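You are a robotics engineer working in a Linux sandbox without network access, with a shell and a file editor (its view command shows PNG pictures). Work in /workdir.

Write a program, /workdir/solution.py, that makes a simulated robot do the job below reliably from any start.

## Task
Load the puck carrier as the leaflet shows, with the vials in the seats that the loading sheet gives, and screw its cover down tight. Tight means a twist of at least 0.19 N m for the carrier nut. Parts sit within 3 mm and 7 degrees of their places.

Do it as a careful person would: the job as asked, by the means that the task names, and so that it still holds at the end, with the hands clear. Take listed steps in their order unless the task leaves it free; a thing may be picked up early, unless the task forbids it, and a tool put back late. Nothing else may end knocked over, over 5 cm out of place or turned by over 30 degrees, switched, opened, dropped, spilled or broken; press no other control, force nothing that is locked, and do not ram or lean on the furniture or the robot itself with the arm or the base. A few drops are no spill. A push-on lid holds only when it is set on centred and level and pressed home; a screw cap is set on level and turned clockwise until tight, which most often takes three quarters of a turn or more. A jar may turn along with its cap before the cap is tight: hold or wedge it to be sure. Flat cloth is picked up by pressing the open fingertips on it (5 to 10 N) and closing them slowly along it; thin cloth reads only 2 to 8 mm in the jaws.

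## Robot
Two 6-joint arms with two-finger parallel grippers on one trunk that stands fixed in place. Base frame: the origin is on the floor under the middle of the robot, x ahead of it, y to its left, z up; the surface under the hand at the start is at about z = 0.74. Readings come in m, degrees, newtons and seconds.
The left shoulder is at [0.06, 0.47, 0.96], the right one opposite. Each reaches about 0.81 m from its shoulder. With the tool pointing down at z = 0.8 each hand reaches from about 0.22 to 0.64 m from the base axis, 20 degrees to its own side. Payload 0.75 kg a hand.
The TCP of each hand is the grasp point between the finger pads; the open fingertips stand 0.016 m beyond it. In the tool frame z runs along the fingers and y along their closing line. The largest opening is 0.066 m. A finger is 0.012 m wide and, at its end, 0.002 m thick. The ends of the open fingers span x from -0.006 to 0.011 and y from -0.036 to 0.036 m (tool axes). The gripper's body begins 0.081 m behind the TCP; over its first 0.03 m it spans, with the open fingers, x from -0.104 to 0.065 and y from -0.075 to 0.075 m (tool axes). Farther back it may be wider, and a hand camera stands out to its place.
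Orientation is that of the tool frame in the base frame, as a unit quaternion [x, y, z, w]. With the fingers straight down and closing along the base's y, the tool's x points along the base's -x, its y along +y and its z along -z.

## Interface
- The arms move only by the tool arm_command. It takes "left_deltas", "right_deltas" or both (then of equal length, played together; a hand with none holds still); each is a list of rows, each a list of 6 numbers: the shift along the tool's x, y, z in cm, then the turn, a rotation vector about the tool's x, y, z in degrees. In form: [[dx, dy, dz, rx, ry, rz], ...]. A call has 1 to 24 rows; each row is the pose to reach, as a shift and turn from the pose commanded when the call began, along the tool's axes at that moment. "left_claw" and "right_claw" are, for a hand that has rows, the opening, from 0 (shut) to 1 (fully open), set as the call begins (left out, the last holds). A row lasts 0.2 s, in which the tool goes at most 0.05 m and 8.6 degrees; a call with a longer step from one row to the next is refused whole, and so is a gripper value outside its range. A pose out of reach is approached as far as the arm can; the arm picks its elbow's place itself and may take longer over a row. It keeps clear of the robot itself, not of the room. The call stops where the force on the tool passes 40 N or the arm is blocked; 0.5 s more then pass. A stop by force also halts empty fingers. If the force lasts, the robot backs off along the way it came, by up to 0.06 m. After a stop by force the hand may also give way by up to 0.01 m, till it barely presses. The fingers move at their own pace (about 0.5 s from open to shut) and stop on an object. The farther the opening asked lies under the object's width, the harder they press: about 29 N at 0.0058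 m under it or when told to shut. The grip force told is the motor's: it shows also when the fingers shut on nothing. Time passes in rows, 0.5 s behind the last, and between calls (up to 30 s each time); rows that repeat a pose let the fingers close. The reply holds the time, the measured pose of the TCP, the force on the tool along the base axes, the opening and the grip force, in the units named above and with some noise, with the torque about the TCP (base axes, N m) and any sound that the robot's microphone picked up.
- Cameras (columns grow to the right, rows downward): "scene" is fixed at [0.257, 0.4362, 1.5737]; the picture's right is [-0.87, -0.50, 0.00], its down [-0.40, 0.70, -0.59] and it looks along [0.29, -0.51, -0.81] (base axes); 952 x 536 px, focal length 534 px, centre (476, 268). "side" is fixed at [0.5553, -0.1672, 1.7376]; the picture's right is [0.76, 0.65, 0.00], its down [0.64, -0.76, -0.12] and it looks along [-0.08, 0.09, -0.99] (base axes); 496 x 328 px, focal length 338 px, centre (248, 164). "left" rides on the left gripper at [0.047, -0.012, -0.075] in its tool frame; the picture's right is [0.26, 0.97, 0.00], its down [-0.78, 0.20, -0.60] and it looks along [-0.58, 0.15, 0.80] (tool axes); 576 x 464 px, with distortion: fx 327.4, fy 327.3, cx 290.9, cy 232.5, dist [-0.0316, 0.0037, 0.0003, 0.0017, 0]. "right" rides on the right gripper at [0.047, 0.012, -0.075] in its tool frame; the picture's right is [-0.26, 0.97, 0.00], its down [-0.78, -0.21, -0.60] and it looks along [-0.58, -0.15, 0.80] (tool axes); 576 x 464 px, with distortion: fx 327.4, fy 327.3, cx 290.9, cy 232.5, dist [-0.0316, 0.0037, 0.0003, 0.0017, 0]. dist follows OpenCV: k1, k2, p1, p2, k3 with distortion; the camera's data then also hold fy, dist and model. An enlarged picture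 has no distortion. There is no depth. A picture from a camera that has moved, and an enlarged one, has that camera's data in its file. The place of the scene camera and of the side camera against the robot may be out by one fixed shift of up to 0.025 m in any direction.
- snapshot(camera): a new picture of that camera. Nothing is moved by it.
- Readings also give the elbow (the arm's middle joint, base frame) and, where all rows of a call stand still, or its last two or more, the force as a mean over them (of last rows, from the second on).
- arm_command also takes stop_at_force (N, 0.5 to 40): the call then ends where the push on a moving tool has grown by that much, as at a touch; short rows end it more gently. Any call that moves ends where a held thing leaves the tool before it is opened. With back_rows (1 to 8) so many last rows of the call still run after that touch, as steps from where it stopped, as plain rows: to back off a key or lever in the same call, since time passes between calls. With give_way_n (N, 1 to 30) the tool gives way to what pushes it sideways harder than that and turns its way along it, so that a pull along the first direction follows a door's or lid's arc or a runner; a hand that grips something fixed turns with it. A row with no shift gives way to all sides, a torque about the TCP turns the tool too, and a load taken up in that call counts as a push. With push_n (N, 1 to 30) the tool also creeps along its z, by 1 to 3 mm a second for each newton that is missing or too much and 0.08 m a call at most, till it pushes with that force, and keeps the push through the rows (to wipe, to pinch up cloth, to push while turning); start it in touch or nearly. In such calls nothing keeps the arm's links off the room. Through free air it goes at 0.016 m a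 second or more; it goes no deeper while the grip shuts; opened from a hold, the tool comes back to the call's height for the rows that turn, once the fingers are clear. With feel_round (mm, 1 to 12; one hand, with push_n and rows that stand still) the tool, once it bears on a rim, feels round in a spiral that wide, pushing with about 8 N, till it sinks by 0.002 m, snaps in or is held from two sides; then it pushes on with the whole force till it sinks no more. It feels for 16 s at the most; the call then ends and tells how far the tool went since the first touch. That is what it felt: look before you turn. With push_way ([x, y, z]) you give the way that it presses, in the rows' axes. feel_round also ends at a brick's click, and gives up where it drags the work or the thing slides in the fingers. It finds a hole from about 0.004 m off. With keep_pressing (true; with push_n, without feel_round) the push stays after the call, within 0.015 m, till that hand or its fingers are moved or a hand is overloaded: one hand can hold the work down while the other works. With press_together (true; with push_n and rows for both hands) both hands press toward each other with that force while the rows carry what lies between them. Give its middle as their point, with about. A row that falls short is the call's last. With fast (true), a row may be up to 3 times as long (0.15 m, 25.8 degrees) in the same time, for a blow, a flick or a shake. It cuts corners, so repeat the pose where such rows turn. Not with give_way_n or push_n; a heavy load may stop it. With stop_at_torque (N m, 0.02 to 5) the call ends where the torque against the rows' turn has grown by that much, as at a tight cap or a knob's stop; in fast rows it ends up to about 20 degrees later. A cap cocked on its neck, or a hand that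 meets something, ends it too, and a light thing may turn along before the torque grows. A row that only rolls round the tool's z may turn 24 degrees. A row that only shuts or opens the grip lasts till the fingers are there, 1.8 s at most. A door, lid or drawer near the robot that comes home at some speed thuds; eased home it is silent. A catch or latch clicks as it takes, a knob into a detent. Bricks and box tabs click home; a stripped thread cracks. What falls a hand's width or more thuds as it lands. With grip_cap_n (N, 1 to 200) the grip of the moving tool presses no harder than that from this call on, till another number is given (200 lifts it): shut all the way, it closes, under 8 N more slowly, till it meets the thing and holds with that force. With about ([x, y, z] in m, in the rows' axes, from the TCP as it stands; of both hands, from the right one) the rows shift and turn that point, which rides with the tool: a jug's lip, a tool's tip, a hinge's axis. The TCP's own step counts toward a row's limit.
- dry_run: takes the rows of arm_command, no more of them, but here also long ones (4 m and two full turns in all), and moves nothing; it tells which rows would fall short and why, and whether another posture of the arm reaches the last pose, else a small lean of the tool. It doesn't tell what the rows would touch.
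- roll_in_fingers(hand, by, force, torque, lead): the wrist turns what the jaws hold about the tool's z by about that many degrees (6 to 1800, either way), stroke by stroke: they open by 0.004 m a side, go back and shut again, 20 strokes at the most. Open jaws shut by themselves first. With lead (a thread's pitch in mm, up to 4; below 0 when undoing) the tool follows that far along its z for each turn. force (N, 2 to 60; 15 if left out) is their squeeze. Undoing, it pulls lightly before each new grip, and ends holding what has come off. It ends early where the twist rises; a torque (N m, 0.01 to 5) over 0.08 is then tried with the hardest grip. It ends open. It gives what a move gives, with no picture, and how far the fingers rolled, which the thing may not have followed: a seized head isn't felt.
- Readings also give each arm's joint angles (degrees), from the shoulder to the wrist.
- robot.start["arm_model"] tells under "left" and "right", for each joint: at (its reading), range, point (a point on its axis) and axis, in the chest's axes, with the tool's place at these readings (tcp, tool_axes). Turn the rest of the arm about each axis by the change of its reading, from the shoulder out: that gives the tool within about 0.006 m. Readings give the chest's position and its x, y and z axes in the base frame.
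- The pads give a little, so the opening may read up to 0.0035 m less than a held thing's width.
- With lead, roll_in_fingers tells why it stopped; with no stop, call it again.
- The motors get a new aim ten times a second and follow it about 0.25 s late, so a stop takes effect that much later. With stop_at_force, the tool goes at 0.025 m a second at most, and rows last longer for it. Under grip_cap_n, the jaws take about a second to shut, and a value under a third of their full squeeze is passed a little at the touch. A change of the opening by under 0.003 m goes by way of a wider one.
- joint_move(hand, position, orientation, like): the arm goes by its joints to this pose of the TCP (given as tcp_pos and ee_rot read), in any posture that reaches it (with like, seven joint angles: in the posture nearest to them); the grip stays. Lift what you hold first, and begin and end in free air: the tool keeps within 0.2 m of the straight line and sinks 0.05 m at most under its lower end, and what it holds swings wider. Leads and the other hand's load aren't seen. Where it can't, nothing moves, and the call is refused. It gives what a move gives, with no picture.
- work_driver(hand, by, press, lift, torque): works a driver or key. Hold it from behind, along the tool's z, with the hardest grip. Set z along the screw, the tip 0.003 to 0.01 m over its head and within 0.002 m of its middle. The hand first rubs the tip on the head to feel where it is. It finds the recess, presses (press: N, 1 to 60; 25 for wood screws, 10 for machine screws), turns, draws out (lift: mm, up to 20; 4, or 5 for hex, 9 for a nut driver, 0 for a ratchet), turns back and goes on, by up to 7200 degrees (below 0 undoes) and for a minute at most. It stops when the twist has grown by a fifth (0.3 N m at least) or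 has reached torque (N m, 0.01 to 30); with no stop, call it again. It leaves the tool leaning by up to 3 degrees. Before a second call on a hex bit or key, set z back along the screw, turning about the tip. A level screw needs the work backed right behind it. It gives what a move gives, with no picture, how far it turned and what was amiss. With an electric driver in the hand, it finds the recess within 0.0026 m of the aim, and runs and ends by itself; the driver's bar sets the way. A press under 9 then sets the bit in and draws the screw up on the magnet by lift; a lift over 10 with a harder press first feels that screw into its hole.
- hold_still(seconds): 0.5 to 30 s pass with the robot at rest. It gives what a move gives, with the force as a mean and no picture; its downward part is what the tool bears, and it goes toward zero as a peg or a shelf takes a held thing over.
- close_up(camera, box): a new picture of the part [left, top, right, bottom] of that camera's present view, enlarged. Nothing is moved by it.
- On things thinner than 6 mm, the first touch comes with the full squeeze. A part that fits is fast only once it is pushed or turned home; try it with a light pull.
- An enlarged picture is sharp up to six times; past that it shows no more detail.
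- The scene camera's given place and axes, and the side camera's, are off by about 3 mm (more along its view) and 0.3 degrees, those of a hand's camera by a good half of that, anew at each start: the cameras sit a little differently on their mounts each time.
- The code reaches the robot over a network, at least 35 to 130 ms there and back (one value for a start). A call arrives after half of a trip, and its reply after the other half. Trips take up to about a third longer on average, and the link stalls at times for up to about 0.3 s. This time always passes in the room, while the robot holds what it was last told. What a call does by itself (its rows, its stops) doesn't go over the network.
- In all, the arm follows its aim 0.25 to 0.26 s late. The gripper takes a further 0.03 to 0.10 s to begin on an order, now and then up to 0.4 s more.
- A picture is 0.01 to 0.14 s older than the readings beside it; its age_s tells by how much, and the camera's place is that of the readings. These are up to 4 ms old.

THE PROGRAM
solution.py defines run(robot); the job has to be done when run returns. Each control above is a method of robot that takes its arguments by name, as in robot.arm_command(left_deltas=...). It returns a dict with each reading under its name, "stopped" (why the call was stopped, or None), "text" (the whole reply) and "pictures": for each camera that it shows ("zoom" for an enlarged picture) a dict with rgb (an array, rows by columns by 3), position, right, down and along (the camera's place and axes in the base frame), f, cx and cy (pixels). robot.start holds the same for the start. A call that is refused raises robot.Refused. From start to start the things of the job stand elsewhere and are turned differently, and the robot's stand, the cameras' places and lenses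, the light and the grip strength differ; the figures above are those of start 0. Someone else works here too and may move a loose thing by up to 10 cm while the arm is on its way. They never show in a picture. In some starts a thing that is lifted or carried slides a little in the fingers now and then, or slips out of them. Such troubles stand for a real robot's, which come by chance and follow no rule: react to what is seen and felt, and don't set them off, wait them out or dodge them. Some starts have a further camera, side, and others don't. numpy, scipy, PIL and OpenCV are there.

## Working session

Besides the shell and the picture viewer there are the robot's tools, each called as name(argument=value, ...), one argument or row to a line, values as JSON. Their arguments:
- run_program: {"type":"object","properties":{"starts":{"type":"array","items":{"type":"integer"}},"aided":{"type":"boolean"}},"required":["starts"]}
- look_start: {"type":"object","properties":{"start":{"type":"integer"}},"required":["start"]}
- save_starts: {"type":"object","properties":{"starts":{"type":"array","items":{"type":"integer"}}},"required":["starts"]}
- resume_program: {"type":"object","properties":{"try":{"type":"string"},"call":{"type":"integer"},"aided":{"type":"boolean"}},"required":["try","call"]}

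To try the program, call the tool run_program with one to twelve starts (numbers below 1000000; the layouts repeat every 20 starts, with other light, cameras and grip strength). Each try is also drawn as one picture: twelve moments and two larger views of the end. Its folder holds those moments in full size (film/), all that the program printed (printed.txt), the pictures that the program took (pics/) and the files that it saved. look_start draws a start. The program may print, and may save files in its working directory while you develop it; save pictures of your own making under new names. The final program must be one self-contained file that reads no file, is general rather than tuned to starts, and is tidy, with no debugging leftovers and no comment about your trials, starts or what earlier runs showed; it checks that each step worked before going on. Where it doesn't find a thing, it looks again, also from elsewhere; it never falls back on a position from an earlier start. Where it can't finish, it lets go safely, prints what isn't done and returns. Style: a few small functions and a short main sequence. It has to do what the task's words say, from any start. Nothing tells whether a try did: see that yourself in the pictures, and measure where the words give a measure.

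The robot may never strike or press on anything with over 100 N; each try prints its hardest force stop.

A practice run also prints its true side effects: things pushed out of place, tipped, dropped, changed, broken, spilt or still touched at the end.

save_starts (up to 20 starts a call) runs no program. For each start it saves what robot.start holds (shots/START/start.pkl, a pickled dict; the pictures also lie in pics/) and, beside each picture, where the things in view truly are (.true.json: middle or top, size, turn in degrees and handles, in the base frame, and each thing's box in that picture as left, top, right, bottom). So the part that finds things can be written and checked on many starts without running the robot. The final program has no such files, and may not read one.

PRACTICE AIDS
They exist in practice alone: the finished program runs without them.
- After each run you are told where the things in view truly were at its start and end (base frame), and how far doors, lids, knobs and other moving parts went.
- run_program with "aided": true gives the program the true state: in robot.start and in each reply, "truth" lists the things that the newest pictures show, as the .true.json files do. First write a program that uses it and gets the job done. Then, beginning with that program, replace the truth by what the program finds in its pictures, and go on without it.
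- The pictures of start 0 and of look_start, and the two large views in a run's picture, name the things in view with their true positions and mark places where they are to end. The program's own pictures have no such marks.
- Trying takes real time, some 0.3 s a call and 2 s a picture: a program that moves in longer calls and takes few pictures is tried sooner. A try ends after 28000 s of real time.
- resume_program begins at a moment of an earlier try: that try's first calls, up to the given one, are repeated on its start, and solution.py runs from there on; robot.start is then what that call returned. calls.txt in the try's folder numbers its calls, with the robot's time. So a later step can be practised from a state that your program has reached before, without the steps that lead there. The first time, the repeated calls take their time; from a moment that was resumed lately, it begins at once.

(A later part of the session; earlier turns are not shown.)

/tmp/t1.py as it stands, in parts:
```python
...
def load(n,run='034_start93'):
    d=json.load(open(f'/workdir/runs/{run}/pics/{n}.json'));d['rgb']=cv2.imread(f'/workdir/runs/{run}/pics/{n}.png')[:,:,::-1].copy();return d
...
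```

View /workdir/w/end039.png

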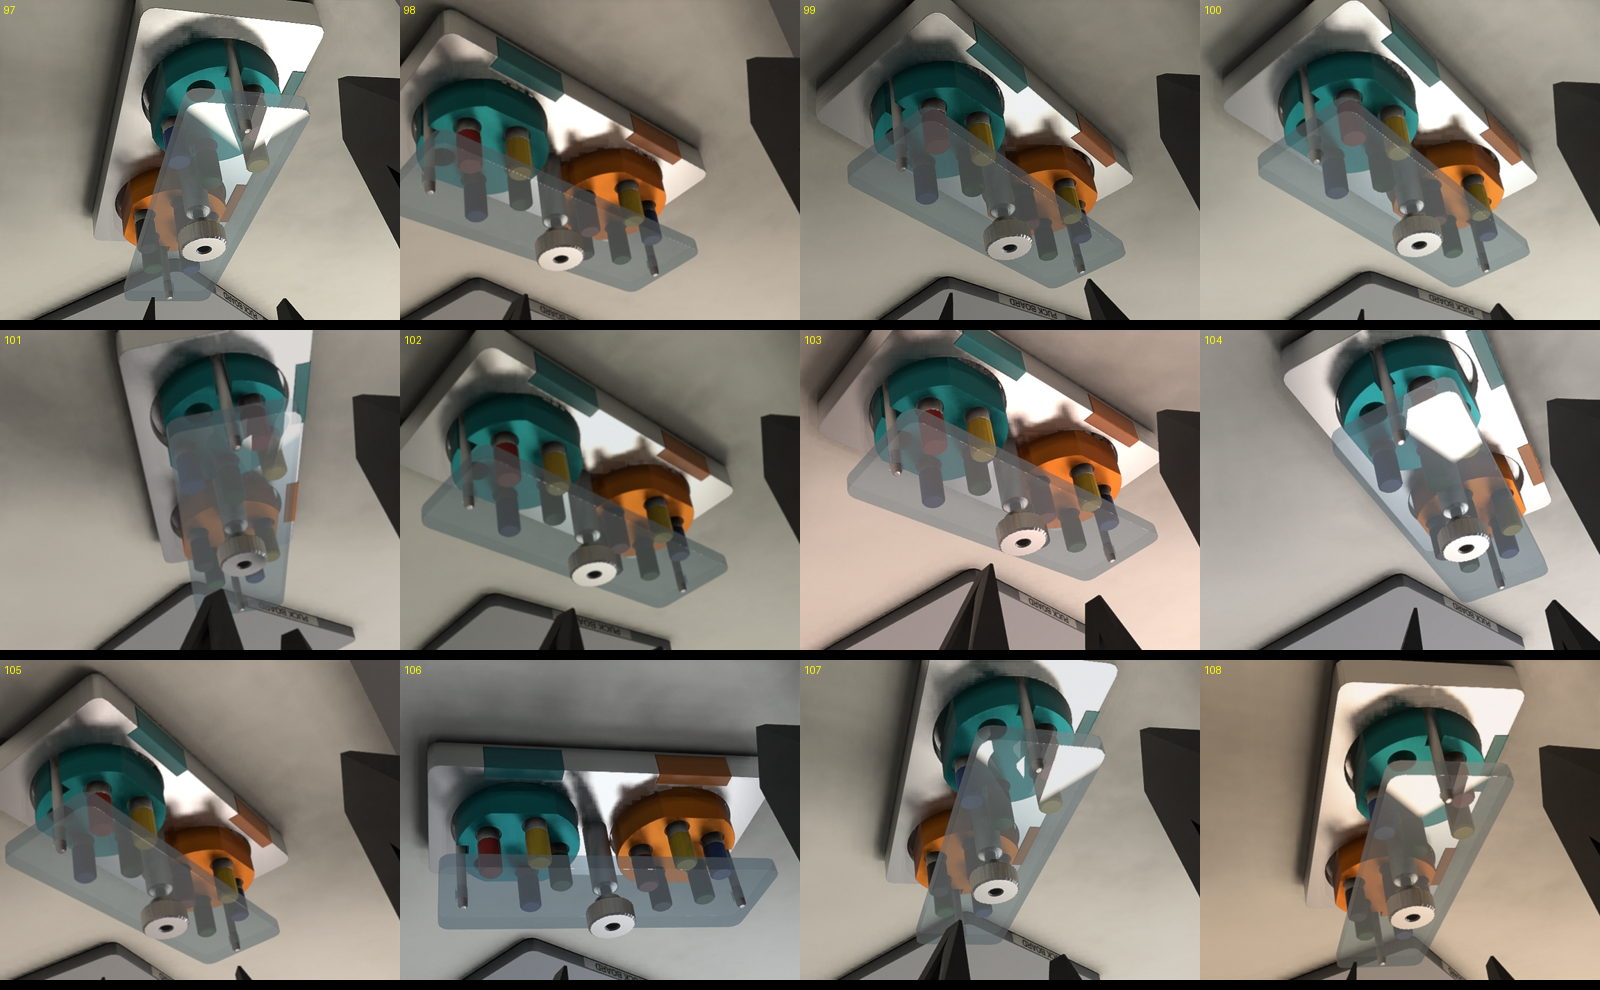

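View /workdir/runs/039_start98/pics/021_right.png

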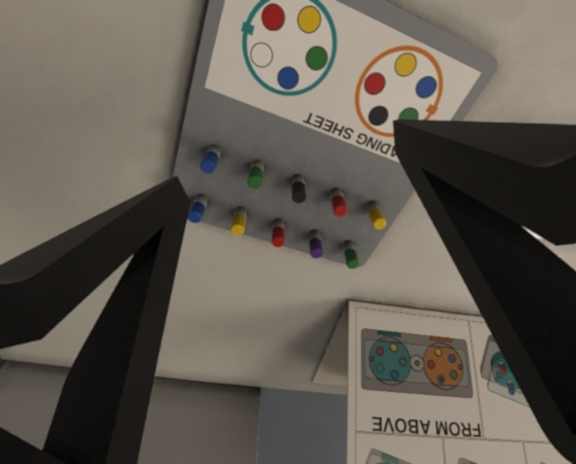

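```bash
cd /workdir && python3 - <<'E'
import glob,json,os
from PIL import Image, ImageDraw
picks=[]
for s in (99,101):
    f=sorted(glob.glob(f"runs/039_start{s}/pics/*.png"))
    run=[]
    for x in f+["end_zoom"]:
        if "right" in x: run.append(x)
        else:
            if len(run)>=5:
                print(s,[ (os.path.basename(r)[:3],[round(v,2) for v in json.load(open(r[:-3]+"json"))["position"]]) for r in run])
                if int(os.path.basename(run[0])[:3])>150: picks.append((s,run))
            run=[]
n=8
sheet=Image.new("RGB",(n*240,max(1,len(picks))*195))
for j,(s,run) in enumerate(picks):
    for i,r in enumerate(run[:n]):
        im=Image.open(r).convert("RGB"); im.thumbnail((240,195)); ImageDraw.Draw(im).text((3,3),f"{s} {os.path.basename(r)[:3]}",fill="yellow"); sheet.paste(im,(i*240,j*195))
sheet.save("w/slips039.png")
E
```

```text
99 [('020', [0.39, -0.31, 1.0]), ('022', [0.41, -0.3, 1.02]), ('024', [0.41, -0.31, 1.05]), ('027', [0.41, -0.27, 1.05]), ('029', [0.4, -0.26, 1.03]), ('031', [0.4, -0.27, 1.04]), ('034', [0.43, -0.1, 0.98]), ('036', [0.49, -0.09, 0.9]), ('055', [0.38, -0.1, 0.9])]
99 [('361', [0.48, -0.25, 0.87]), ('363', [0.48, -0.26, 0.87]), ('376', [0.34, -0.14, 0.93]), ('378', [0.33, -0.13, 0.93]), ('382', [0.33, -0.13, 0.89])]
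99 [('413', [0.5, -0.35, 0.86]), ('415', [0.5, -0.36, 0.87]), ('435', [0.25, -0.1, 0.98]), ('437', [0.5, -0.36, 0.92]), ('439', [0.5, -0.37, 0.91]), ('441', [0.34, -0.16, 0.96]), ('444', [0.34, -0.14, 0.89]), ('446', [0.43, -0.32, 0.89]), ('448', [0.38, -0.23, 0.92]), ('451', [0.4, -0.21, 0.87]), ('464', [0.26, -0.01, 0.93]), ('467', [0.26, -0.01, 0.89])]
99 [('495', [0.51, -0.32, 0.86]), ('497', [0.51, -0.33, 0.87]), ('509', [0.24, -0.03, 0.92]), ('511', [0.24, -0.02, 0.93]), ('514', [0.24, -0.02, 0.89])]
99 [('535', [0.52, -0.29, 0.86]), ('537', [0.52, -0.3, 0.87]), ('551', [0.29, -0.05, 0.92]), ('553', [0.3, -0.05, 0.93]), ('556', [0.3, -0.05, 0.89])]
99 [('586', [0.47, -0.28, 0.86]), ('588', [0.47, -0.29, 0.87]), ('607', [0.25, -0.1, 0.99]), ('610', [0.47, -0.29, 0.92]), ('612', [0.47, -0.3, 0.91]), ('614', [0.41, -0.24, 0.95]), ('616', [0.44, -0.23, 0.9]), ('618', [0.48, -0.42, 0.89]), ('620', [0.46, -0.33, 0.91]), ('623', [0.58, -0.38, 0.84]), ('646', [0.38, -0.29, 0.97]), ('649', [0.35, -0.2, 0.9]), ('651', [0.42, -0.39, 0.9]), ('653', [0.38, -0.3, 0.93]), ('655', [0.41, -0.28, 0.87]), ('675', [0.25, -0.1, 0.99]), ('677', [0.47, -0.29, 0.92]), ('679', [0.47, -0.29, 0.91]), ('681', [0.36, -0.24, 0.95]), ('683', [0.39, -0.16, 0.89]), ('685', [0.47, -0.34, 0.89]), ('688', [0.43, -0.25, 0.91]), ('690', [0.41, -0.28, 0.87]), ('700', [0.27, -0.01, 0.92]), ('704', [0.27, -0.0, 0.89])]
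101 [('017', [0.39, -0.31, 1.0]), ('020', [0.41, -0.3, 1.01]), ('022', [0.4, -0.3, 1.05]), ('025', [0.44, -0.12, 0.99]), ('027', [0.5, -0.1, 0.9]), ('030', [0.51, -0.11, 0.89]), ('052', [0.4, -0.1, 0.89])]
101 [('219', [0.49, -0.34, 0.87]), ('221', [0.48, -0.34, 0.87]), ('235', [0.26, -0.08, 0.92]), ('237', [0.27, -0.07, 0.93]), ('240', [0.27, -0.07, 0.89])]
101 [('266', [0.47, -0.3, 0.86]), ('268', [0.47, -0.31, 0.86]), ('279', [0.31, -0.06, 0.92]), ('281', [0.31, -0.06, 0.92]), ('284', [0.3, -0.06, 0.89])]
101 [('315', [0.46, -0.21, 0.86]), ('317', [0.47, -0.21, 0.86]), ('333', [0.22, -0.04, 0.92]), ('335', [0.23, -0.04, 0.92]), ('339', [0.23, -0.04, 0.89])]
101 [('359', [0.48, -0.25, 0.86]), ('361', [0.47, -0.24, 0.87]), ('373', [0.28, -0.09, 0.92]), ('375', [0.28, -0.09, 0.93]), ('379', [0.27, -0.08, 0.89])]
101 [('402', [0.53, -0.33, 0.86]), ('404', [0.52, -0.34, 0.87]), ('416', [0.29, 0.03, 0.91]), ('419', [0.3, 0.03, 0.92]), ('422', [0.3, 0.03, 0.89])]
101 [('442', [0.52, -0.3, 0.86]), ('445', [0.52, -0.31, 0.86]), ('456', [0.29, 0.01, 0.92]), ('458', [0.28, 0.01, 0.93]), ('461', [0.28, 0.02, 0.89])]
101 [('483', [0.52, -0.27, 0.86]), ('485', [0.52, -0.27, 0.86]), ('505', [0.26, -0.07, 0.98]), ('507', [0.52, -0.27, 0.92]), ('509', [0.52, -0.28, 0.91]), ('511', [0.44, -0.23, 0.96]), ('514', [0.38, -0.3, 0.97]), ('516', [0.31, -0.2, 0.9]), ('518', [0.39, -0.38, 0.9]), ('520', [0.34, -0.29, 0.93])]
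101 [('527', [0.51, -0.32, 0.95]), ('529', [0.46, -0.19, 0.91]), ('531', [0.52, -0.38, 0.89]), ('534', [0.49, -0.29, 0.93]), ('536', [0.52, -0.27, 0.87]), ('548', [0.29, -0.01, 0.92]), ('550', [0.29, -0.01, 0.93]), ('553', [0.29, -0.01, 0.89])]
```

View /workdir/w/slips039.png

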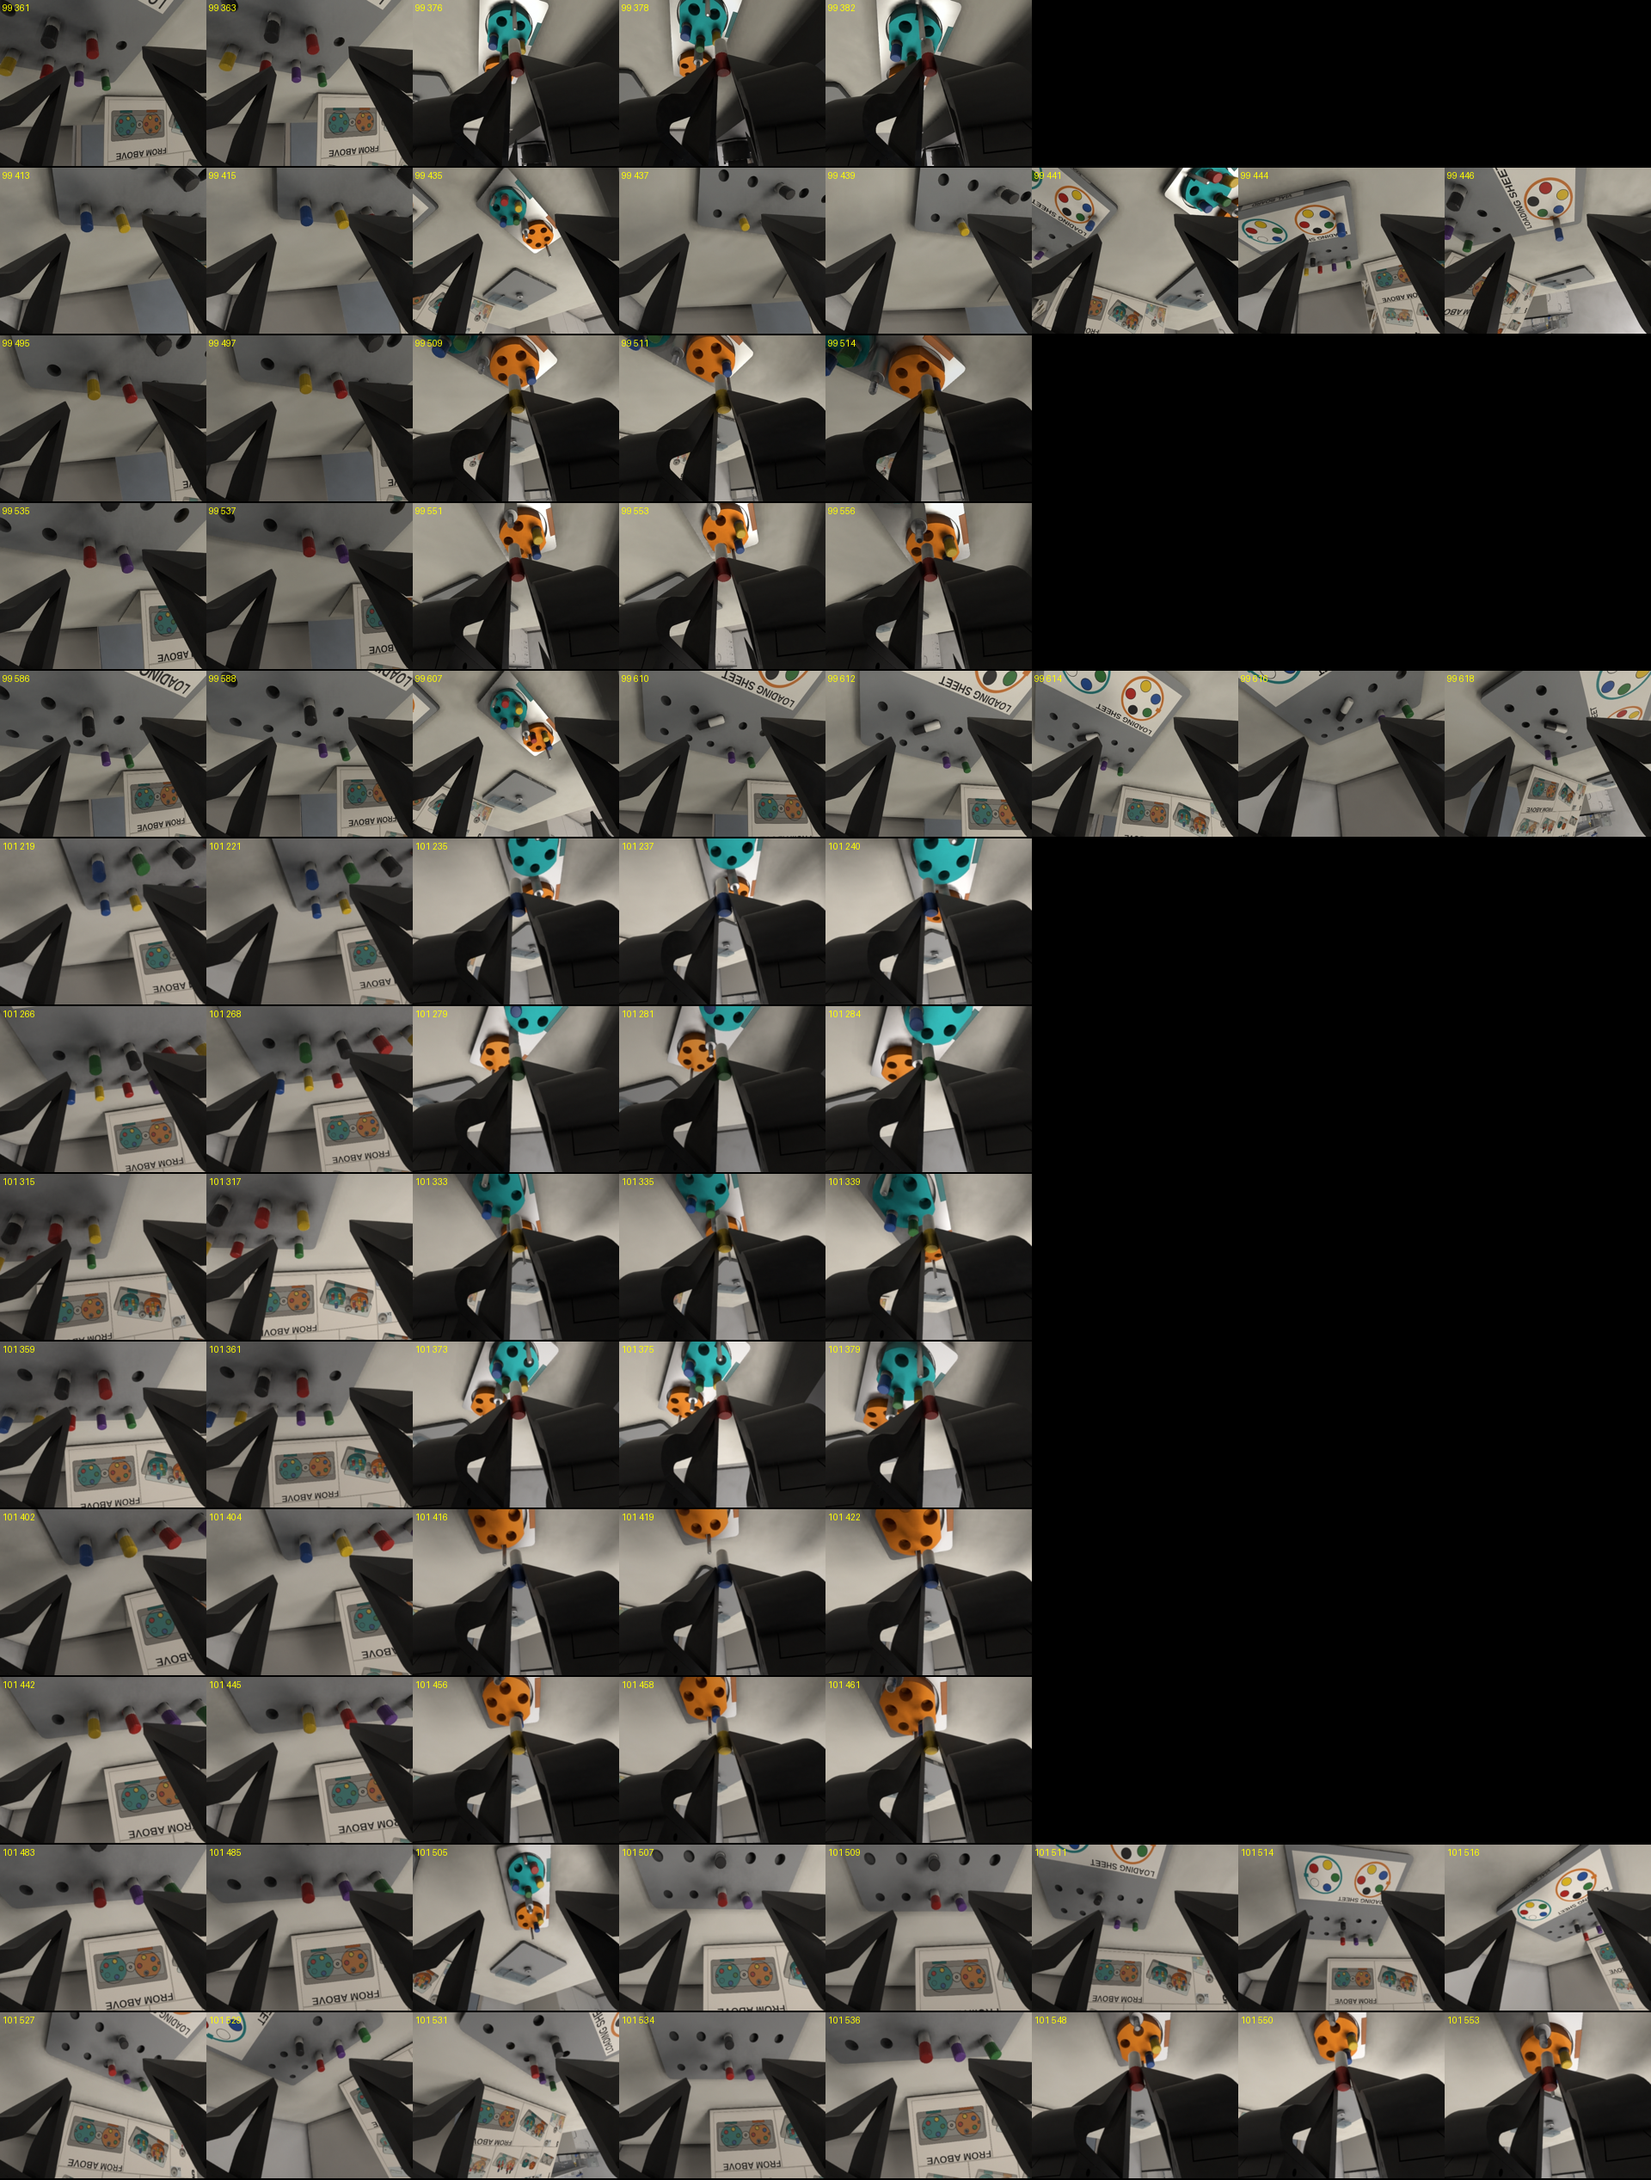

